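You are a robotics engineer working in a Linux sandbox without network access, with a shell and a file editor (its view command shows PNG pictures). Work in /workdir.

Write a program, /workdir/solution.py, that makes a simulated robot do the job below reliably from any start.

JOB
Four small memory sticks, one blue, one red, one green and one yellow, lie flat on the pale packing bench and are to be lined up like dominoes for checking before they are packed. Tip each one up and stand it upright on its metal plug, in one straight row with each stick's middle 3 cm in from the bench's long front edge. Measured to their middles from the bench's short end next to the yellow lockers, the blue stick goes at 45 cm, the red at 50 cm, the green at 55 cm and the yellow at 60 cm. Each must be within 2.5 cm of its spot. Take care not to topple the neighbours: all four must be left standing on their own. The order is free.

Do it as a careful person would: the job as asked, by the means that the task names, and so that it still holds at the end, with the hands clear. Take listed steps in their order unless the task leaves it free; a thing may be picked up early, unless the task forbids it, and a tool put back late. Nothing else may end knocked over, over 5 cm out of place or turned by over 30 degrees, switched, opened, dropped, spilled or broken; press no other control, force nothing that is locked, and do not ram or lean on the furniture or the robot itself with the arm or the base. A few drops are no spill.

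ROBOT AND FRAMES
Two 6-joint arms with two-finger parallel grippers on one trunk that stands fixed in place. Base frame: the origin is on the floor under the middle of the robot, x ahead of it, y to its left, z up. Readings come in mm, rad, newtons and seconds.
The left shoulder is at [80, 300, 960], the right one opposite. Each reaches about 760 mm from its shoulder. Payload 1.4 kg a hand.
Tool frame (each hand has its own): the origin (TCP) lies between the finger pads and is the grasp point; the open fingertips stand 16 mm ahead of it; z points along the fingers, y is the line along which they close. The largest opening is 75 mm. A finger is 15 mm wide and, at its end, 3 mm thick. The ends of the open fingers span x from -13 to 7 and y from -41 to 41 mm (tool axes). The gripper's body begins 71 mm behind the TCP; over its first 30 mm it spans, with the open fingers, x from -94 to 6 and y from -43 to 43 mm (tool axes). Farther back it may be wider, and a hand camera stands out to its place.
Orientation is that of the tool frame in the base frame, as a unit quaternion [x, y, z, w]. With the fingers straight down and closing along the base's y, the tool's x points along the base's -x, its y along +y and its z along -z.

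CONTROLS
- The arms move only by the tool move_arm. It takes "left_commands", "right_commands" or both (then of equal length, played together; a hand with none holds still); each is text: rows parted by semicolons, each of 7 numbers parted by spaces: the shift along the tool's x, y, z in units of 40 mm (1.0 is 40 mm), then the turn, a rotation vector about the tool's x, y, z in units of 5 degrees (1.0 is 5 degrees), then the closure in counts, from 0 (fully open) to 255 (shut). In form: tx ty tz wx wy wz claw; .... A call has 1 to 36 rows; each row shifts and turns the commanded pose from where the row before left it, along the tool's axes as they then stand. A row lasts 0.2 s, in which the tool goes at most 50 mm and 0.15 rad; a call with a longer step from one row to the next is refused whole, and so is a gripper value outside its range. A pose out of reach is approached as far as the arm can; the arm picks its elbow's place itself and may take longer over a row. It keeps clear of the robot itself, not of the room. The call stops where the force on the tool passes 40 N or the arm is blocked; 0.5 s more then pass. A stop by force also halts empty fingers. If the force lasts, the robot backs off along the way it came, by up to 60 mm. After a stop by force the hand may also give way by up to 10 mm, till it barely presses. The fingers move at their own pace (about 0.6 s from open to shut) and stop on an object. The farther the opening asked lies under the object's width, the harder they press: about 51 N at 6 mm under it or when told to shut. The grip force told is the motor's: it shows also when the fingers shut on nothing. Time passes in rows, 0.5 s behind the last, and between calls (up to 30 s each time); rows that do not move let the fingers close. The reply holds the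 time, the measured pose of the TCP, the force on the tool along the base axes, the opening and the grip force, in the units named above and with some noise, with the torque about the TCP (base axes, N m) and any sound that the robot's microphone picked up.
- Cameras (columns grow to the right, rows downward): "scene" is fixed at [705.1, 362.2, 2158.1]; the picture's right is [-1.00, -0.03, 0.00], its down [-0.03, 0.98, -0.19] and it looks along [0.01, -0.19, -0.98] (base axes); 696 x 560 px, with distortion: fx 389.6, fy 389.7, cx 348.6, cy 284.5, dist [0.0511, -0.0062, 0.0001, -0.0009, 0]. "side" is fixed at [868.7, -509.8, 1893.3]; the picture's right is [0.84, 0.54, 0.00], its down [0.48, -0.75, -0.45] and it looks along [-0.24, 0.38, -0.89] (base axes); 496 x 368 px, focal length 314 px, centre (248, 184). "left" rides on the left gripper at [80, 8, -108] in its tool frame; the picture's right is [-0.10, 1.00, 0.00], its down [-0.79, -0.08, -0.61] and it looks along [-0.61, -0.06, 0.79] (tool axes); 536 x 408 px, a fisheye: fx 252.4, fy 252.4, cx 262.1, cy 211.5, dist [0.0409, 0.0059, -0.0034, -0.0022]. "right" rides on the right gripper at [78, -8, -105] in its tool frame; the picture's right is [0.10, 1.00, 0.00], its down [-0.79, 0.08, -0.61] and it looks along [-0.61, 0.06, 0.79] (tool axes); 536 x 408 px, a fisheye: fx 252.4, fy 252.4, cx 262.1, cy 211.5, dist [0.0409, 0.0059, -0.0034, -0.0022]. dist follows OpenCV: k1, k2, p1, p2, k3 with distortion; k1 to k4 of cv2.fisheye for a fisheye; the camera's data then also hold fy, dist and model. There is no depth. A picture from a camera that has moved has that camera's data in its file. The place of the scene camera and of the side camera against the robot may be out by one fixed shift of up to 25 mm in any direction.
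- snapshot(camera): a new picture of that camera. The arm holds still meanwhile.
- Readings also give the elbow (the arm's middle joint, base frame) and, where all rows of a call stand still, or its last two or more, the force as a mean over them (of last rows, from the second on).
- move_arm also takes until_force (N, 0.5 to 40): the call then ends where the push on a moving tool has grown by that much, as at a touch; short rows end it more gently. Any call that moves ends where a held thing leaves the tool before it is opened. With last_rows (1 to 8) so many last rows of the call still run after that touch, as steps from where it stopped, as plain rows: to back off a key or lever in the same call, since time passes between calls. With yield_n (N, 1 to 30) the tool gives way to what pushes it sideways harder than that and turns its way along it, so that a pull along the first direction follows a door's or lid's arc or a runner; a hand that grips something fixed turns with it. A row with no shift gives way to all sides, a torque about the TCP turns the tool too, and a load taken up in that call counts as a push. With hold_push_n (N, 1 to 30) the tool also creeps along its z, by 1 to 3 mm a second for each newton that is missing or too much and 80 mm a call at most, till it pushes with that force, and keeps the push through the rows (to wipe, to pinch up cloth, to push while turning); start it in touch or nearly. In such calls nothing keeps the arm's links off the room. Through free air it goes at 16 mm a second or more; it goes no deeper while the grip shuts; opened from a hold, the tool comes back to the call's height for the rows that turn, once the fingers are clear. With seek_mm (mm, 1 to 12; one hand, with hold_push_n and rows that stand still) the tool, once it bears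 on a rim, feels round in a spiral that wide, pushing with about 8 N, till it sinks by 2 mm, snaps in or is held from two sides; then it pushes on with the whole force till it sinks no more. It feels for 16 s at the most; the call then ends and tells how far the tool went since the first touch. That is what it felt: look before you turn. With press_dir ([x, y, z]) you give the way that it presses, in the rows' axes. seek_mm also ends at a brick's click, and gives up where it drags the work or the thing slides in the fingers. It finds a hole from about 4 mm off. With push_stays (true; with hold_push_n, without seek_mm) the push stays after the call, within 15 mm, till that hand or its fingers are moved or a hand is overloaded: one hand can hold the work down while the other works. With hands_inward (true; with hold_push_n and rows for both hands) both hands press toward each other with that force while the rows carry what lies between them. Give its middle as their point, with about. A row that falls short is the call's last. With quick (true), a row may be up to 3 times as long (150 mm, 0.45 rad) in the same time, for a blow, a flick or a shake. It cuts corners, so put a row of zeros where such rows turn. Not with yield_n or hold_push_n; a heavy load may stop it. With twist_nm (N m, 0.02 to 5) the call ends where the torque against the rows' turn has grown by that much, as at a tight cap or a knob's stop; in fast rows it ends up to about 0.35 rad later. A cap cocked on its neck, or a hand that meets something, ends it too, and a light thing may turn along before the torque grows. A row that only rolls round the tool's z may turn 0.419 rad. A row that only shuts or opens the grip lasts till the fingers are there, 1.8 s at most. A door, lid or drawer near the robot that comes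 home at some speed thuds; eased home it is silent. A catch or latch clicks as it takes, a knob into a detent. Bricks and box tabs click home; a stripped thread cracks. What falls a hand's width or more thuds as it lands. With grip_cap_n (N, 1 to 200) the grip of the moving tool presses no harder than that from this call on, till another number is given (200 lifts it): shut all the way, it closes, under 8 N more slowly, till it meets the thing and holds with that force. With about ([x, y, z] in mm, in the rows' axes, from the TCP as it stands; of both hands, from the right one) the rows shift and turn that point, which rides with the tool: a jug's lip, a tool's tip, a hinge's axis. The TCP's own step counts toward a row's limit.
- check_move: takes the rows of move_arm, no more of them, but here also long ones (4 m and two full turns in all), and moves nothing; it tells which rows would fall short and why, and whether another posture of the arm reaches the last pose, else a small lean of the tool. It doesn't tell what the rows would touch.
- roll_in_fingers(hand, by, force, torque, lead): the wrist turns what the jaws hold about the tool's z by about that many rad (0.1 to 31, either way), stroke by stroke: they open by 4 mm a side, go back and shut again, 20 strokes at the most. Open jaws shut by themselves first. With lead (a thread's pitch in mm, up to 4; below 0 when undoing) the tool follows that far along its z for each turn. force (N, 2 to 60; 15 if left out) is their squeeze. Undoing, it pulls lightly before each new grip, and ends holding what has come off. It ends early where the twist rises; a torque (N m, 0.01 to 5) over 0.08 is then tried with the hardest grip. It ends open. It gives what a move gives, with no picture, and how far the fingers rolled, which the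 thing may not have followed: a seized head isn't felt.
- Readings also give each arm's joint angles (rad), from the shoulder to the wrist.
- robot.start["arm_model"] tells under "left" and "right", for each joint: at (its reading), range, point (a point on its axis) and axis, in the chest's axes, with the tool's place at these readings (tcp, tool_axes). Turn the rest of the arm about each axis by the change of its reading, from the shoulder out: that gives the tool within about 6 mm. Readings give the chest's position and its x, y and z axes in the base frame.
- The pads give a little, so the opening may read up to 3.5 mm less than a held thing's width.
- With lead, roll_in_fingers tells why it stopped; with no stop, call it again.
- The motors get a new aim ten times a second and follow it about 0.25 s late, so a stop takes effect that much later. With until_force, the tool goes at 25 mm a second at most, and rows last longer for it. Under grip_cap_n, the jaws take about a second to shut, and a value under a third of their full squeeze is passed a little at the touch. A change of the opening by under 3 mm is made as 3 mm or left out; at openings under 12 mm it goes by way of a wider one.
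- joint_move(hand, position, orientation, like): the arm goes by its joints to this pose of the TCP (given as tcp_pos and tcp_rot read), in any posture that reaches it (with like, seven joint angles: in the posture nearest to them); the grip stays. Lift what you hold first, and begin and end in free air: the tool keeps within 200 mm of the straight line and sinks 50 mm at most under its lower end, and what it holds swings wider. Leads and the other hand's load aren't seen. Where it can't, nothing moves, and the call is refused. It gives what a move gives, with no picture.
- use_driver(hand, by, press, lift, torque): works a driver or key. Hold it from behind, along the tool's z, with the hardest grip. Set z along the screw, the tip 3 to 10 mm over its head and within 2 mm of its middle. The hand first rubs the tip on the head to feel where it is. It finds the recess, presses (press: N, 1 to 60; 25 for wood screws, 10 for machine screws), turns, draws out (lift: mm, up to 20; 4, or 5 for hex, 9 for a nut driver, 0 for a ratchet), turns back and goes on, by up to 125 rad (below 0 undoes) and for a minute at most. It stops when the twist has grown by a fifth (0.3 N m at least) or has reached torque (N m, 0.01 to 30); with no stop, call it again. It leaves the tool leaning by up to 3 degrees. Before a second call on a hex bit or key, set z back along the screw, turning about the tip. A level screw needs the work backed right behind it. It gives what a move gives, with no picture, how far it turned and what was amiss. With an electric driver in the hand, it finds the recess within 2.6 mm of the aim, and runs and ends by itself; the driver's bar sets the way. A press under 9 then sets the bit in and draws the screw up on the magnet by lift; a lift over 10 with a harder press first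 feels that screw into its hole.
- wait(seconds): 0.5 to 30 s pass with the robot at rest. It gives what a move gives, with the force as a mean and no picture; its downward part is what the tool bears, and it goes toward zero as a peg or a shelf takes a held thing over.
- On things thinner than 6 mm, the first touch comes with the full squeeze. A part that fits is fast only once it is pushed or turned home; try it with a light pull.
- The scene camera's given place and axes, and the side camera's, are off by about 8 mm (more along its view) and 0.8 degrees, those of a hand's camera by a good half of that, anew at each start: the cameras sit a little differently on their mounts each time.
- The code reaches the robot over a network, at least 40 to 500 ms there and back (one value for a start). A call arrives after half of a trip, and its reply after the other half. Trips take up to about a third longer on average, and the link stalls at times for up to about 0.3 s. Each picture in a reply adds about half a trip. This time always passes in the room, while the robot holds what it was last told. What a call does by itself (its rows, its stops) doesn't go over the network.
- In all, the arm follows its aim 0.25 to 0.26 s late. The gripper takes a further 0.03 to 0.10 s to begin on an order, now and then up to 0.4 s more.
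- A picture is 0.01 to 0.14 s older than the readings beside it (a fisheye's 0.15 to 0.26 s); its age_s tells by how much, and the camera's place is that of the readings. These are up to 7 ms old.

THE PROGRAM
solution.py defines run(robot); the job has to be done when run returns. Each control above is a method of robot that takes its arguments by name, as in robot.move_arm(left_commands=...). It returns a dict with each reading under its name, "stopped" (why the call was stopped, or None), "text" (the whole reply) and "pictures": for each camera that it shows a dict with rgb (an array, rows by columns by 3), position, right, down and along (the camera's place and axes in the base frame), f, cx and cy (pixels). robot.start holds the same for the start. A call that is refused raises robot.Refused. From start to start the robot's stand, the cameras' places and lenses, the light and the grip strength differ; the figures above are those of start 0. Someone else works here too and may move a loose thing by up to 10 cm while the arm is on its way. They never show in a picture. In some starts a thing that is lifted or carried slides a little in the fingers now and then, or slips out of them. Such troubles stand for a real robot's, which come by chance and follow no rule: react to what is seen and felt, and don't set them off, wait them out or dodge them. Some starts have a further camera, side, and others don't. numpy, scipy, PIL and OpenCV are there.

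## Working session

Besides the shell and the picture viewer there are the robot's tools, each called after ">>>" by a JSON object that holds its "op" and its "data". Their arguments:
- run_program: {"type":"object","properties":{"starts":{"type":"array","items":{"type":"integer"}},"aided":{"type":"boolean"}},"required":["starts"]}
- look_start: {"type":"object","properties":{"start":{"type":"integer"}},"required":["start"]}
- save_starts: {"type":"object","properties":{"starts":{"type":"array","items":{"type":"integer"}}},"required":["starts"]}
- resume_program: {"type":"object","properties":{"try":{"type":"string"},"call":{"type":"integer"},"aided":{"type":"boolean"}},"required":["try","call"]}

Start 0 reads:
time_s: 0.0
left_tcp_pos: [397.7, 301.2, 885.5]
left_tcp_rot: [0.0, 1.0, -0.004, 0.002]
left_force: [-0.9, 0.0, -1.3]
left_wrist_torque: [-0.05, -0.04, 0.04]
left_gripper_width: 75.1
left_grip_force: 0.0
left_joint angles: [-0.007, 0.466, 0.0, 1.627, 1.045, 1.564, -0.005]
left_elbow: [199.0, 300.8, 1196.0]
right_tcp_pos: [396.6, -299.6, 884.3]
right_tcp_rot: [-0.004, 1.0, -0.003, -0.001]
right_force: [-0.1, -0.5, 0.1]
right_wrist_torque: [0.01, 0.0, -0.01]
right_gripper_width: 75.1
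right_grip_force: 0.1
right_joint angles: [0.005, 0.468, 0.0, 1.628, 1.047, 1.576, -0.003]
right_elbow: [198.9, -299.0, 1196.1]
chest position: [0.1, 0.0, 960.0]
chest axes: [[1.0, 0.0, 0.0], [0.0, 1.0, 0.0], [0.0, 0.0, 1.0]]
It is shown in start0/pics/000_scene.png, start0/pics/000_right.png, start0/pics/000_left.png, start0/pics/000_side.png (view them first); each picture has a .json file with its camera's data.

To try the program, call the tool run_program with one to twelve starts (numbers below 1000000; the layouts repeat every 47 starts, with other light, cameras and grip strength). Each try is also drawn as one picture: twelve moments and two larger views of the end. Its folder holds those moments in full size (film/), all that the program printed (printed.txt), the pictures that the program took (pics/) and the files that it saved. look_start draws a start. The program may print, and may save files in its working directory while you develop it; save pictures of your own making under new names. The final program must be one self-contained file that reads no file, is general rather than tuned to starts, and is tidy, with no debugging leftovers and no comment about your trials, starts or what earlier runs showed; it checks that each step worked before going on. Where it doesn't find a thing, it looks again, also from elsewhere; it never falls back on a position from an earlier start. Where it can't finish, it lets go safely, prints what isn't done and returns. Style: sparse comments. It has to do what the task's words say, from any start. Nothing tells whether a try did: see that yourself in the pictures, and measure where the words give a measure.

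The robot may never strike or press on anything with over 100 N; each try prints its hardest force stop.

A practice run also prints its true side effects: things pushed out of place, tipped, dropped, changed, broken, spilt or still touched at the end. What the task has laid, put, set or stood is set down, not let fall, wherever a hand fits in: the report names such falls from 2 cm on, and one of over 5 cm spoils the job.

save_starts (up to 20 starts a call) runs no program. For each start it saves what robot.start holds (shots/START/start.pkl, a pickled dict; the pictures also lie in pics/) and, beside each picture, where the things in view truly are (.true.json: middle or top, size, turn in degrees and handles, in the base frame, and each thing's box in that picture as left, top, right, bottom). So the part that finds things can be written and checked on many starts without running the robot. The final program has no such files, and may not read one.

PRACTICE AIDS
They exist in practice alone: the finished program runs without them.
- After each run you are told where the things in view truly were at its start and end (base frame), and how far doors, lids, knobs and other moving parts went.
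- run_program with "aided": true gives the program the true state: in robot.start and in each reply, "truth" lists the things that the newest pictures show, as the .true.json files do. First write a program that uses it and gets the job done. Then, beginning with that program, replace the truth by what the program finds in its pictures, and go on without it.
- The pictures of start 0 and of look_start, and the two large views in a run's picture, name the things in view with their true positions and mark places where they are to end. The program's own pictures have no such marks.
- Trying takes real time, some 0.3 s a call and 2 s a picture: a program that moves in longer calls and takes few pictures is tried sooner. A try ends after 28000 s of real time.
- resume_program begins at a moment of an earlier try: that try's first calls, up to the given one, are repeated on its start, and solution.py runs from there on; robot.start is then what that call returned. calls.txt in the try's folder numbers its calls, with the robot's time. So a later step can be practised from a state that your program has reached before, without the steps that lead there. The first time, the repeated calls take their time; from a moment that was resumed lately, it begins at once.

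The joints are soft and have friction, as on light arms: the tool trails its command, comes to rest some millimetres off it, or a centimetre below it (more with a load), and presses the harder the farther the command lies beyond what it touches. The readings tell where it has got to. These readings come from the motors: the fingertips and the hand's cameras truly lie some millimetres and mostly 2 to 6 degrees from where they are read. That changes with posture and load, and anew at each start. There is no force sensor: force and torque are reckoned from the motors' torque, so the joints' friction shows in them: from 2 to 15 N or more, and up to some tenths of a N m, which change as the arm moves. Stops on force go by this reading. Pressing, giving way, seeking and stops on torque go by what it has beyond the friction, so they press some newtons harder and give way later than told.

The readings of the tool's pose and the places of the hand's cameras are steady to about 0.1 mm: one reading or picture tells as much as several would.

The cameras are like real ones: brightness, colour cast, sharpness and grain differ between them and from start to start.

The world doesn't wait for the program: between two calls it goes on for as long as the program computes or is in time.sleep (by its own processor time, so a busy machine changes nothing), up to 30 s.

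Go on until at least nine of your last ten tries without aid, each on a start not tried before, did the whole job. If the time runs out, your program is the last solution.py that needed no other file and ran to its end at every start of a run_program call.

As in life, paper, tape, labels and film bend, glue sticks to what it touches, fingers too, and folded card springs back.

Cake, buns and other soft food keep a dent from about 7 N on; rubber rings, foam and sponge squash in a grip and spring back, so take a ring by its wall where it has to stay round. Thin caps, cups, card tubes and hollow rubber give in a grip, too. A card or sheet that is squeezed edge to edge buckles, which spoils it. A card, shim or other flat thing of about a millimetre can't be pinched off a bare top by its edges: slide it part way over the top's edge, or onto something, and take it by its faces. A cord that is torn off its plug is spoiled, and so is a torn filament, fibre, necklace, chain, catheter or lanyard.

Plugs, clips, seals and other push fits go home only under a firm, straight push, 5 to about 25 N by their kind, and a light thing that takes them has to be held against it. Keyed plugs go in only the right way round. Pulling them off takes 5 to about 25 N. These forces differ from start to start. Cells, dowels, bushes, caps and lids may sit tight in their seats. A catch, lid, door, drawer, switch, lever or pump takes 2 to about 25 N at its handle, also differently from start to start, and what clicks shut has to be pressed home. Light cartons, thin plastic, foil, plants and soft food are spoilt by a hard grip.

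```bash
cd /workdir; ls -laR . | head -50; for f in start0/pics/*.json; do echo $f; cat $f; echo; done; nproc; python3 -V
```

```text
.:
total 16
drwxr-xr-x  4 agent agent 4096 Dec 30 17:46 .
drwxr-xr-x 22 root  root  4096 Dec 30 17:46 ..
drwxr-xr-x  2 agent agent 4096 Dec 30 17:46 pics
drwxr-xr-x  3 agent agent 4096 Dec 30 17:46 start0

./pics:
total 8
drwxr-xr-x 2 agent agent 4096 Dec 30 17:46 .
drwxr-xr-x 4 agent agent 4096 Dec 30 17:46 ..

./start0:
total 12
drwxr-xr-x 3 agent agent 4096 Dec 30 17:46 .
drwxr-xr-x 4 agent agent 4096 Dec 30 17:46 ..
drwxr-xr-x 2 agent agent 4096 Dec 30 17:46 pics

./start0/pics:
total 1312
drwxr-xr-x 2 agent agent   4096 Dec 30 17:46 .
drwxr-xr-x 3 agent agent   4096 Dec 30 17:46 ..
-rw-r--r-- 1 agent agent    272 Jan  1  1970 000_left.json
-rw-r--r-- 1 agent agent 329829 Jan  1  1970 000_left.png
-rw-r--r-- 1 agent agent    274 Jan  1  1970 000_right.json
-rw-r--r-- 1 agent agent 238424 Jan  1  1970 000_right.png
-rw-r--r-- 1 agent agent    276 Jan  1  1970 000_scene.json
-rw-r--r-- 1 agent agent 461403 Jan  1  1970 000_scene.png
-rw-r--r-- 1 agent agent    194 Jan  1  1970 000_side.json
-rw-r--r-- 1 agent agent 279396 Jan  1  1970 000_side.png
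start0/pics/000_left.json
{"position": [317.4, 309.5, 992.9], "right": [0.0967, 0.9953, -0.0067], "down": [0.7842, -0.072, 0.6163], "along": [0.613, -0.0648, -0.7875], "f": 252.4, "cx": 262.1, "cy": 211.5, "fy": 252.4, "dist": [0.0409, 0.0059, -0.0034, -0.0022], "model": "fisheye", "age_s": 0.178}
start0/pics/000_right.json
{"position": [319.6, -307.2, 990.0], "right": [-0.1063, 0.9943, -0.0066], "down": [0.7873, 0.0882, 0.6103], "along": [0.6074, 0.0596, -0.7922], "f": 252.4, "cx": 262.1, "cy": 211.5, "fy": 252.4, "dist": [0.0409, 0.0059, -0.0034, -0.0022], "model": "fisheye", "age_s": 0.242}
start0/pics/000_scene.json
{"position": [705.1, 362.2, 2158.1], "right": [-0.9996, -0.0297, 0.0], "down": [-0.0291, 0.9804, -0.1948], "along": [0.0058, -0.1947, -0.9808], "f": 389.6, "cx": 348.6, "cy": 284.5, "fy": 389.7, "dist": [0.0511, -0.0062, 0.0001, -0.0009, 0], "model": "radial", "age_s": 0.114}
start0/pics/000_side.json
{"position": [868.7, -509.8, 1893.3], "right": [0.8418, 0.5398, 0.0], "down": [0.4823, -0.7522, -0.4489], "along": [-0.2423, 0.3779, -0.8936], "f": 313.6, "cx": 248.0, "cy": 184.0, "age_s": 0.1}
2
Python 3.13.15
```

View /workdir/start0/pics/000_scene.png

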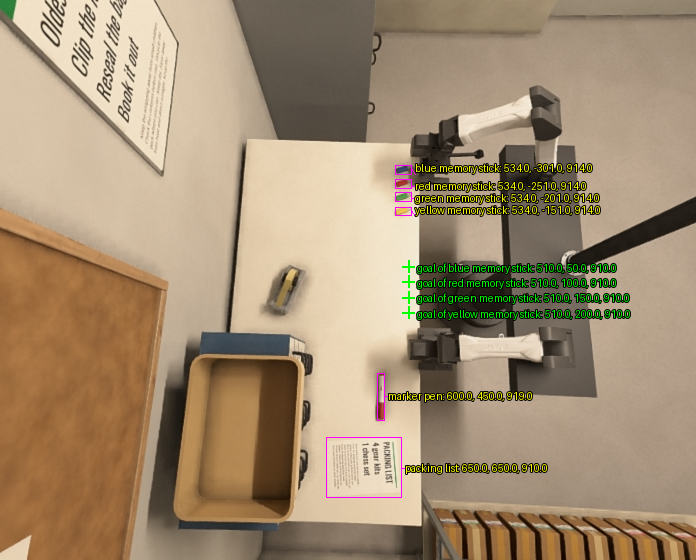

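View /workdir/start0/pics/000_right.png

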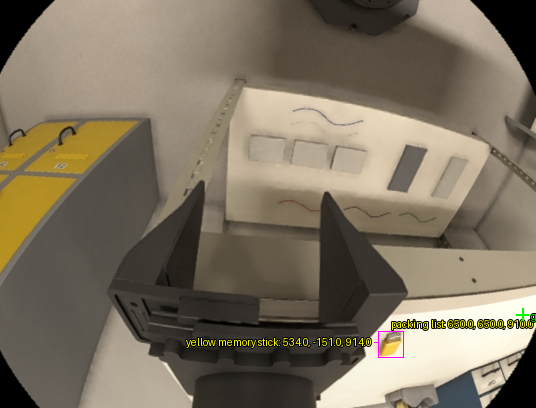

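View /workdir/start0/pics/000_left.png

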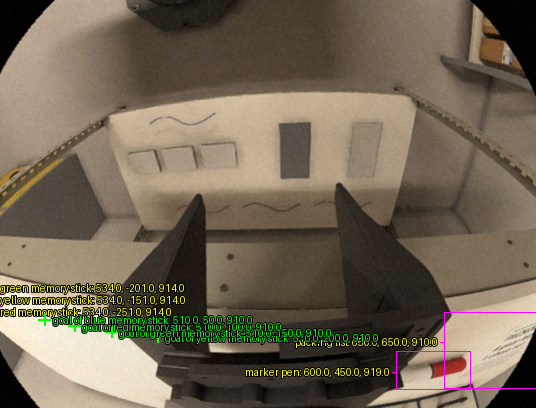

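View /workdir/start0/pics/000_side.png

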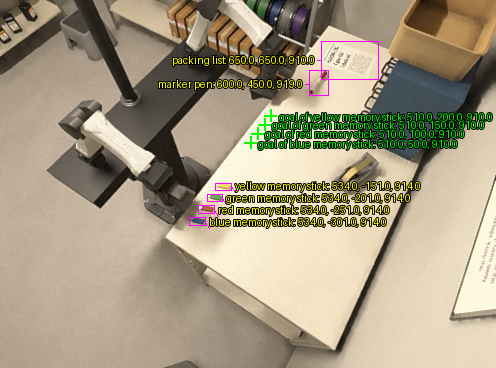

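>>> {"op": "save_starts", "data": {"starts": [0,1,2,3,4,5,6,7,8,9,10,11,12,13,14,15,16,17,18,19]}}

```text
shots/0: start.pkl, pics/000_scene.true.json, pics/000_right.true.json, pics/000_left.true.json, pics/000_side.true.json
shots/1: start.pkl, pics/000_scene.true.json, pics/000_right.true.json, pics/000_left.true.json, pics/000_side.true.json
shots/2: start.pkl, pics/000_scene.true.json, pics/000_right.true.json, pics/000_left.true.json, pics/000_side.true.json
shots/3: start.pkl, pics/000_scene.true.json, pics/000_right.true.json, pics/000_left.true.json, pics/000_side.true.json
shots/4: start.pkl, pics/000_scene.true.json, pics/000_right.true.json, pics/000_left.true.json, pics/000_side.true.json
shots/5: start.pkl, pics/000_scene.true.json, pics/000_right.true.json, pics/000_left.true.json, pics/000_side.true.json
shots/6: start.pkl, pics/000_scene.true.json, pics/000_right.true.json, pics/000_left.true.json, pics/000_side.true.json
shots/7: start.pkl, pics/000_scene.true.json, pics/000_right.true.json, pics/000_left.true.json, pics/000_side.true.json
shots/8: start.pkl, pics/000_scene.true.json, pics/000_right.true.json, pics/000_left.true.json, pics/000_side.true.json
shots/9: start.pkl, pics/000_scene.true.json, pics/000_right.true.json, pics/000_left.true.json, pics/000_side.true.json
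shots/10: start.pkl, pics/000_scene.true.json, pics/000_right.true.json, pics/000_left.true.json, pics/000_side.true.json
shots/11: start.pkl, pics/000_scene.true.json, pics/000_right.true.json, pics/000_left.true.json, pics/000_side.true.json
shots/12: start.pkl, pics/000_scene.true.json, pics/000_right.true.json, pics/000_left.true.json, pics/000_side.true.json
shots/13: start.pkl, pics/000_scene.true.json, pics/000_right.true.json, pics/000_left.true.json, pics/000_side.true.json
shots/14: start.pkl, pics/000_scene.true.json, pics/000_right.true.json, pics/000_left.true.json, pics/000_side.true.json
shots/15: start.pkl, pics/000_scene.true.json, pics/000_right.true.json, pics/000_left.true.json, pics/000_side.true.json
shots/16: start.pkl, pics/000_scene.true.json, pics/000_right.true.json, pics/000_left.true.json, pics/000_side.true.json
shots/17: start.pkl, pics/000_scene.true.json, pics/000_right.true.json, pics/000_left.true.json, pics/000_side.true.json
shots/18: start.pkl, pics/000_scene.true.json, pics/000_right.true.json, pics/000_left.true.json, pics/000_side.true.json
shots/19: start.pkl, pics/000_scene.true.json, pics/000_right.true.json, pics/000_left.true.json, pics/000_side.true.json
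```

>>> {"op": "save_starts", "data": {"starts": [20,21,22,23,24,25,26,27,28,29,30,31,32,33,34,35,36,37,38,39]}}

```text
shots/20: start.pkl, pics/000_scene.true.json, pics/000_right.true.json, pics/000_left.true.json, pics/000_side.true.json
shots/21: start.pkl, pics/000_scene.true.json, pics/000_right.true.json, pics/000_left.true.json, pics/000_side.true.json
shots/22: start.pkl, pics/000_scene.true.json, pics/000_right.true.json, pics/000_left.true.json, pics/000_side.true.json
shots/23: start.pkl, pics/000_scene.true.json, pics/000_right.true.json, pics/000_left.true.json, pics/000_side.true.json
shots/24: start.pkl, pics/000_scene.true.json, pics/000_right.true.json, pics/000_left.true.json, pics/000_side.true.json
shots/25: start.pkl, pics/000_scene.true.json, pics/000_right.true.json, pics/000_left.true.json, pics/000_side.true.json
shots/26: start.pkl, pics/000_scene.true.json, pics/000_right.true.json, pics/000_left.true.json, pics/000_side.true.json
shots/27: start.pkl, pics/000_scene.true.json, pics/000_right.true.json, pics/000_left.true.json, pics/000_side.true.json
shots/28: start.pkl, pics/000_scene.true.json, pics/000_right.true.json, pics/000_left.true.json, pics/000_side.true.json
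shots/29: start.pkl, pics/000_scene.true.json, pics/000_right.true.json, pics/000_left.true.json, pics/000_side.true.json
shots/30: start.pkl, pics/000_scene.true.json, pics/000_right.true.json, pics/000_left.true.json, pics/000_side.true.json
shots/31: start.pkl, pics/000_scene.true.json, pics/000_right.true.json, pics/000_left.true.json, pics/000_side.true.json
shots/32: start.pkl, pics/000_scene.true.json, pics/000_right.true.json, pics/000_left.true.json, pics/000_side.true.json
shots/33: start.pkl, pics/000_scene.true.json, pics/000_right.true.json, pics/000_left.true.json, pics/000_side.true.json
shots/34: start.pkl, pics/000_scene.true.json, pics/000_right.true.json, pics/000_left.true.json, pics/000_side.true.json
shots/35: start.pkl, pics/000_scene.true.json, pics/000_right.true.json, pics/000_left.true.json, pics/000_side.true.json
shots/36: start.pkl, pics/000_scene.true.json, pics/000_right.true.json, pics/000_left.true.json, pics/000_side.true.json
shots/37: start.pkl, pics/000_scene.true.json, pics/000_right.true.json, pics/000_left.true.json, pics/000_side.true.json
shots/38: start.pkl, pics/000_scene.true.json, pics/000_right.true.json, pics/000_left.true.json, pics/000_side.true.json
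shots/39: start.pkl, pics/000_scene.true.json, pics/000_right.true.json, pics/000_left.true.json, pics/000_side.true.json
```

```bash
cd /workdir; ls -R shots/0; cat shots/0/pics/000_scene.true.json; echo; python3 -c "
import pickle,numpy as np
s=pickle.load(open('shots/0/start.pkl','rb'))
for k,v in s.items():
    if k=='pictures':
        for c,p in v.items(): print(c,{a:(b.shape if a=='rgb' else b) for a,b in p.items()})
    else: print(k,':',v)
"
```

```text
shots/0:
pics
start.pkl

shots/0/pics:
000_left.json
000_left.png
000_left.true.json
000_right.json
000_right.png
000_right.true.json
000_scene.json
000_scene.png
000_scene.true.json
000_side.json
000_side.png
000_side.true.json
{"time_s": 0.0, "things": [{"name": "yellow memory stick", "centre": [534.0, -151.0, 914.0], "size": [18.0, 9.0, 52.0], "yaw": 110.0, "tilt": 90, "foot_top_z": [910.0, 919.0], "box": [395, 207, 411, 215]}, {"name": "packing bench top", "top": [780.0, 200.0, 910.0], "size": [1140.0, 540.0], "yaw": 90.0}, {"name": "green memory stick", "centre": [534.0, -201.0, 914.0], "size": [18.0, 9.0, 52.0], "yaw": 110.0, "tilt": 90, "foot_top_z": [910.0, 919.0], "box": [395, 192, 411, 201]}, {"name": "red memory stick", "centre": [534.0, -251.0, 914.0], "size": [18.0, 9.0, 52.0], "yaw": 110.0, "tilt": 90, "foot_top_z": [910.0, 919.0], "box": [395, 179, 411, 188]}, {"name": "blue memory stick", "centre": [534.0, -301.0, 914.0], "size": [18.0, 9.0, 52.0], "yaw": 110.0, "tilt": 90, "foot_top_z": [910.0, 919.0], "box": [395, 165, 411, 174]}, {"name": "marker pen", "centre": [600.0, 450.0, 919.0], "size": [135.0, 20.0, 18.0], "yaw": 90.0, "tilt": 0, "foot_top_z": [910.0, 928.0], "box": [377, 373, 384, 420]}, {"name": "packing list", "centre": [650.0, 650.0, 910.0], "corners": [[539.0, 715.0, 911.0], [552.0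, 567.0, 911.0], [761.0, 585.0, 910.0], [748.0, 733.0, 910.0]], "top_z": 911.0, "own_corners": [[761.0, 585.0, 910.0], [748.0, 733.0, 910.0], [539.0, 715.0, 911.0], [552.0, 567.0, 911.0]], "lies_open": 1.0, "box": [326, 437, 401, 497]}]}
stopped : None
text : time_s: 0.0
left_tcp_pos: [397.7, 301.2, 885.5]
left_tcp_rot: [0.0, 1.0, -0.004, 0.002]
left_force: [-0.9, 0.0, -1.3]
left_wrist_torque: [-0.05, -0.04, 0.04]
left_gripper_width: 75.1
left_grip_force: 0.0
left_joint angles: [-0.007, 0.466, 0.0, 1.627, 1.045, 1.564, -0.005]
left_elbow: [199.0, 300.8, 1196.0]
right_tcp_pos: [396.6, -299.6, 884.3]
right_tcp_rot: [-0.004, 1.0, -0.003, -0.001]
right_force: [-0.1, -0.5, 0.1]
right_wrist_torque: [0.01, 0.0, -0.01]
right_gripper_width: 75.1
right_grip_force: 0.1
right_joint angles: [0.005, 0.468, 0.0, 1.628, 1.047, 1.576, -0.003]
right_elbow: [198.9, -299.0, 1196.1]
chest position: [0.1, 0.0, 960.0]
chest axes: [[1.0, 0.0, 0.0], [0.0, 1.0, 0.0], [0.0, 0.0, 1.0]]
time_s : 0.0
left_tcp_pos : [397.7, 301.2, 885.5]
left_tcp_rot : [0.0, 1.0, -0.004, 0.002]
left_force : [-0.9, 0.0, -1.3]
left_wrist_torque : [-0.05, -0.04, 0.04]
left_gripper_width : 75.1
left_grip_force : 0.0
left_joint angles : [-0.007, 0.466, 0.0, 1.627, 1.045, 1.564, -0.005]
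left_elbow : [199.0, 300.8, 1196.0]
right_tcp_pos : [396.6, -299.6, 884.3]
right_tcp_rot : [-0.004, 1.0, -0.003, -0.001]
right_force : [-0.1, -0.5, 0.1]
right_wrist_torque : [0.01, 0.0, -0.01]
right_gripper_width : 75.1
right_grip_force : 0.1
right_joint angles : [0.005, 0.468, 0.0, 1.628, 1.047, 1.576, -0.003]
right_elbow : [198.9, -299.0, 1196.1]
chest position : [0.1, 0.0, 960.0]
chest axes : [[1.0, 0.0, 0.0], [0.0, 1.0, 0.0], [0.0, 0.0, 1.0]]
scene {'position': array([ 705.1,  362.2, 2158.1]), 'right': array([-0.9996, -0.0297,  0.    ]), 'down': array([-0.0291,  0.9804, -0.1948]), 'along': array([ 0.0058, -0.1947, -0.9808]), 'f': 389.6, 'cx': 348.6, 'cy': 284.5, 'fy': 389.7, 'dist': array([ 0.0511, -0.0062,  0.0001, -0.0009,  0.    ]), 'model': 'radial', 'age_s': 0.114, 'rgb': (560, 696, 3)}
right {'position': array([ 319.6, -307.2,  990. ]), 'right': array([-0.1063,  0.9943, -0.0066]), 'down': array([0.7873, 0.0882, 0.6103]), 'along': array([ 0.6074,  0.0596, -0.7922]), 'f': 252.4, 'cx': 262.1, 'cy': 211.5, 'fy': 252.4, 'dist': array([ 0.0409,  0.0059, -0.0034, -0.0022]), 'model': 'fisheye', 'age_s': 0.242, 'rgb': (408, 536, 3)}
left {'position': array([317.4, 309.5, 992.9]), 'right': array([ 0.0967,  0.9953, -0.0067]), 'down': array([ 0.7842, -0.072 ,  0.6163]), 'along': array([ 0.613 , -0.0648, -0.7875]), 'f': 252.4, 'cx': 262.1, 'cy': 211.5, 'fy': 252.4, 'dist': array([ 0.0409,  0.0059, -0.0034, -0.0022]), 'model': 'fisheye', 'age_s': 0.178, 'rgb': (408, 536, 3)}
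side {'position': array([ 868.7, -509.8, 1893.3]), 'right': array([0.8418, 0.5398, 0.    ]), 'down': array([ 0.4823, -0.7522, -0.4489]), 'along': array([-0.2423,  0.3779, -0.8936]), 'f': 313.6, 'cx': 248.0, 'cy': 184.0, 'age_s': 0.1, 'rgb': (368, 496, 3)}
arm_model : {'left': {'at': [-0.00611, 0.46583, 0.0, 1.62647, 1.04528, 1.56434, -0.00541], 'range': [[-2.58309, 3.01942], [-1.53589, 2.05949], [0.0, 0.0], [0.03491, 3.05433], [-1.53589, 1.53589], [0.03491, 3.10669], [-2.05949, 2.05949]], 'point': [[60.0, 300.0, -40.9], [80.0, 300.1, 0.0], [80.0, 300.1, 0.0], [198.6, 300.8, 235.9], [440.9, 302.3, 165.9], [480.7, 302.6, 92.0], [441.3, 302.1, 56.6]], 'axis': [[0.0, 0.0, -1.0], [-0.0062, 1.0, 0.0], [0.0, 0.0, 0.0], [-0.0062, 1.0, 0.0], [-0.0062, 1.0, 0.0], [1.0, 0.0062, 0.0042], [-0.0042, 0.0065, 1.0]], 'slides': [False, False, False, False, False, False, False], 'tcp': [397.9, 301.2, -74.6], 'tool_axes': [[-1.0, -0.0007, -0.0042], [-0.0007, 1.0, -0.0065], [0.0042, -0.0065, -1.0]]}, 'right': {'at': [0.00471, 0.46845, 0.0, 1.62839, 1.04685, 1.57638, -0.00419], 'range': [[-2.58309, 3.01942], [-1.53589, 2.05949], [0.0, 0.0], [0.03491, 3.05433], [-1.53589, 1.53589], [0.03491, 3.10669], [-2.05949, 2.05949]], 'point': [[60.0, -300.0, -40.9], [80.0, -299.9, 0.0], [80.0, -299.9, 0.0], [199.2, -299.3, 235.6], [441.2, -298.2, 164.4], [480.5, -298.0, 90.3], [441.0, -298.4, 55.1]], 'axis': [[0.0, 0.0, 1.0], [-0.0047, 1.0, 0.0], [0.0, 0.0, 0.0], [-0.0047, 1.0, 0.0], [-0.0047, 1.0, 0.0], [-1.0, -0.0047, 0.0021], [-0.0021, -0.0056, -1.0]], 'slides': [False, False, False, False, False, False, False], 'tcp': [396.7, -299.5, -75.8], 'tool_axes': [[-1.0, -0.0088, 0.0022], [-0.0088, 0.9999, -0.0056], [-0.0021, -0.0056, -1.0]]}}
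```

>>> {"op": "save_starts", "data": {"starts": [40,41,42,43,44,45,46,47,48,49]}}

```text
shots/40: start.pkl, pics/000_scene.true.json, pics/000_right.true.json, pics/000_left.true.json, pics/000_side.true.json
shots/41: start.pkl, pics/000_scene.true.json, pics/000_right.true.json, pics/000_left.true.json, pics/000_side.true.json
shots/42: start.pkl, pics/000_scene.true.json, pics/000_right.true.json, pics/000_left.true.json, pics/000_side.true.json
shots/43: start.pkl, pics/000_scene.true.json, pics/000_right.true.json, pics/000_left.true.json, pics/000_side.true.json
shots/44: start.pkl, pics/000_scene.true.json, pics/000_right.true.json, pics/000_left.true.json, pics/000_side.true.json
shots/45: start.pkl, pics/000_scene.true.json, pics/000_right.true.json, pics/000_left.true.json, pics/000_side.true.json
shots/46: start.pkl, pics/000_scene.true.json, pics/000_right.true.json, pics/000_left.true.json, pics/000_side.true.json
shots/47: start.pkl, pics/000_scene.true.json, pics/000_right.true.json, pics/000_left.true.json, pics/000_side.true.json
shots/48: start.pkl, pics/000_scene.true.json, pics/000_right.true.json, pics/000_left.true.json, pics/000_side.true.json
shots/49: start.pkl, pics/000_scene.true.json, pics/000_right.true.json, pics/000_left.true.json, pics/000_side.true.json
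```

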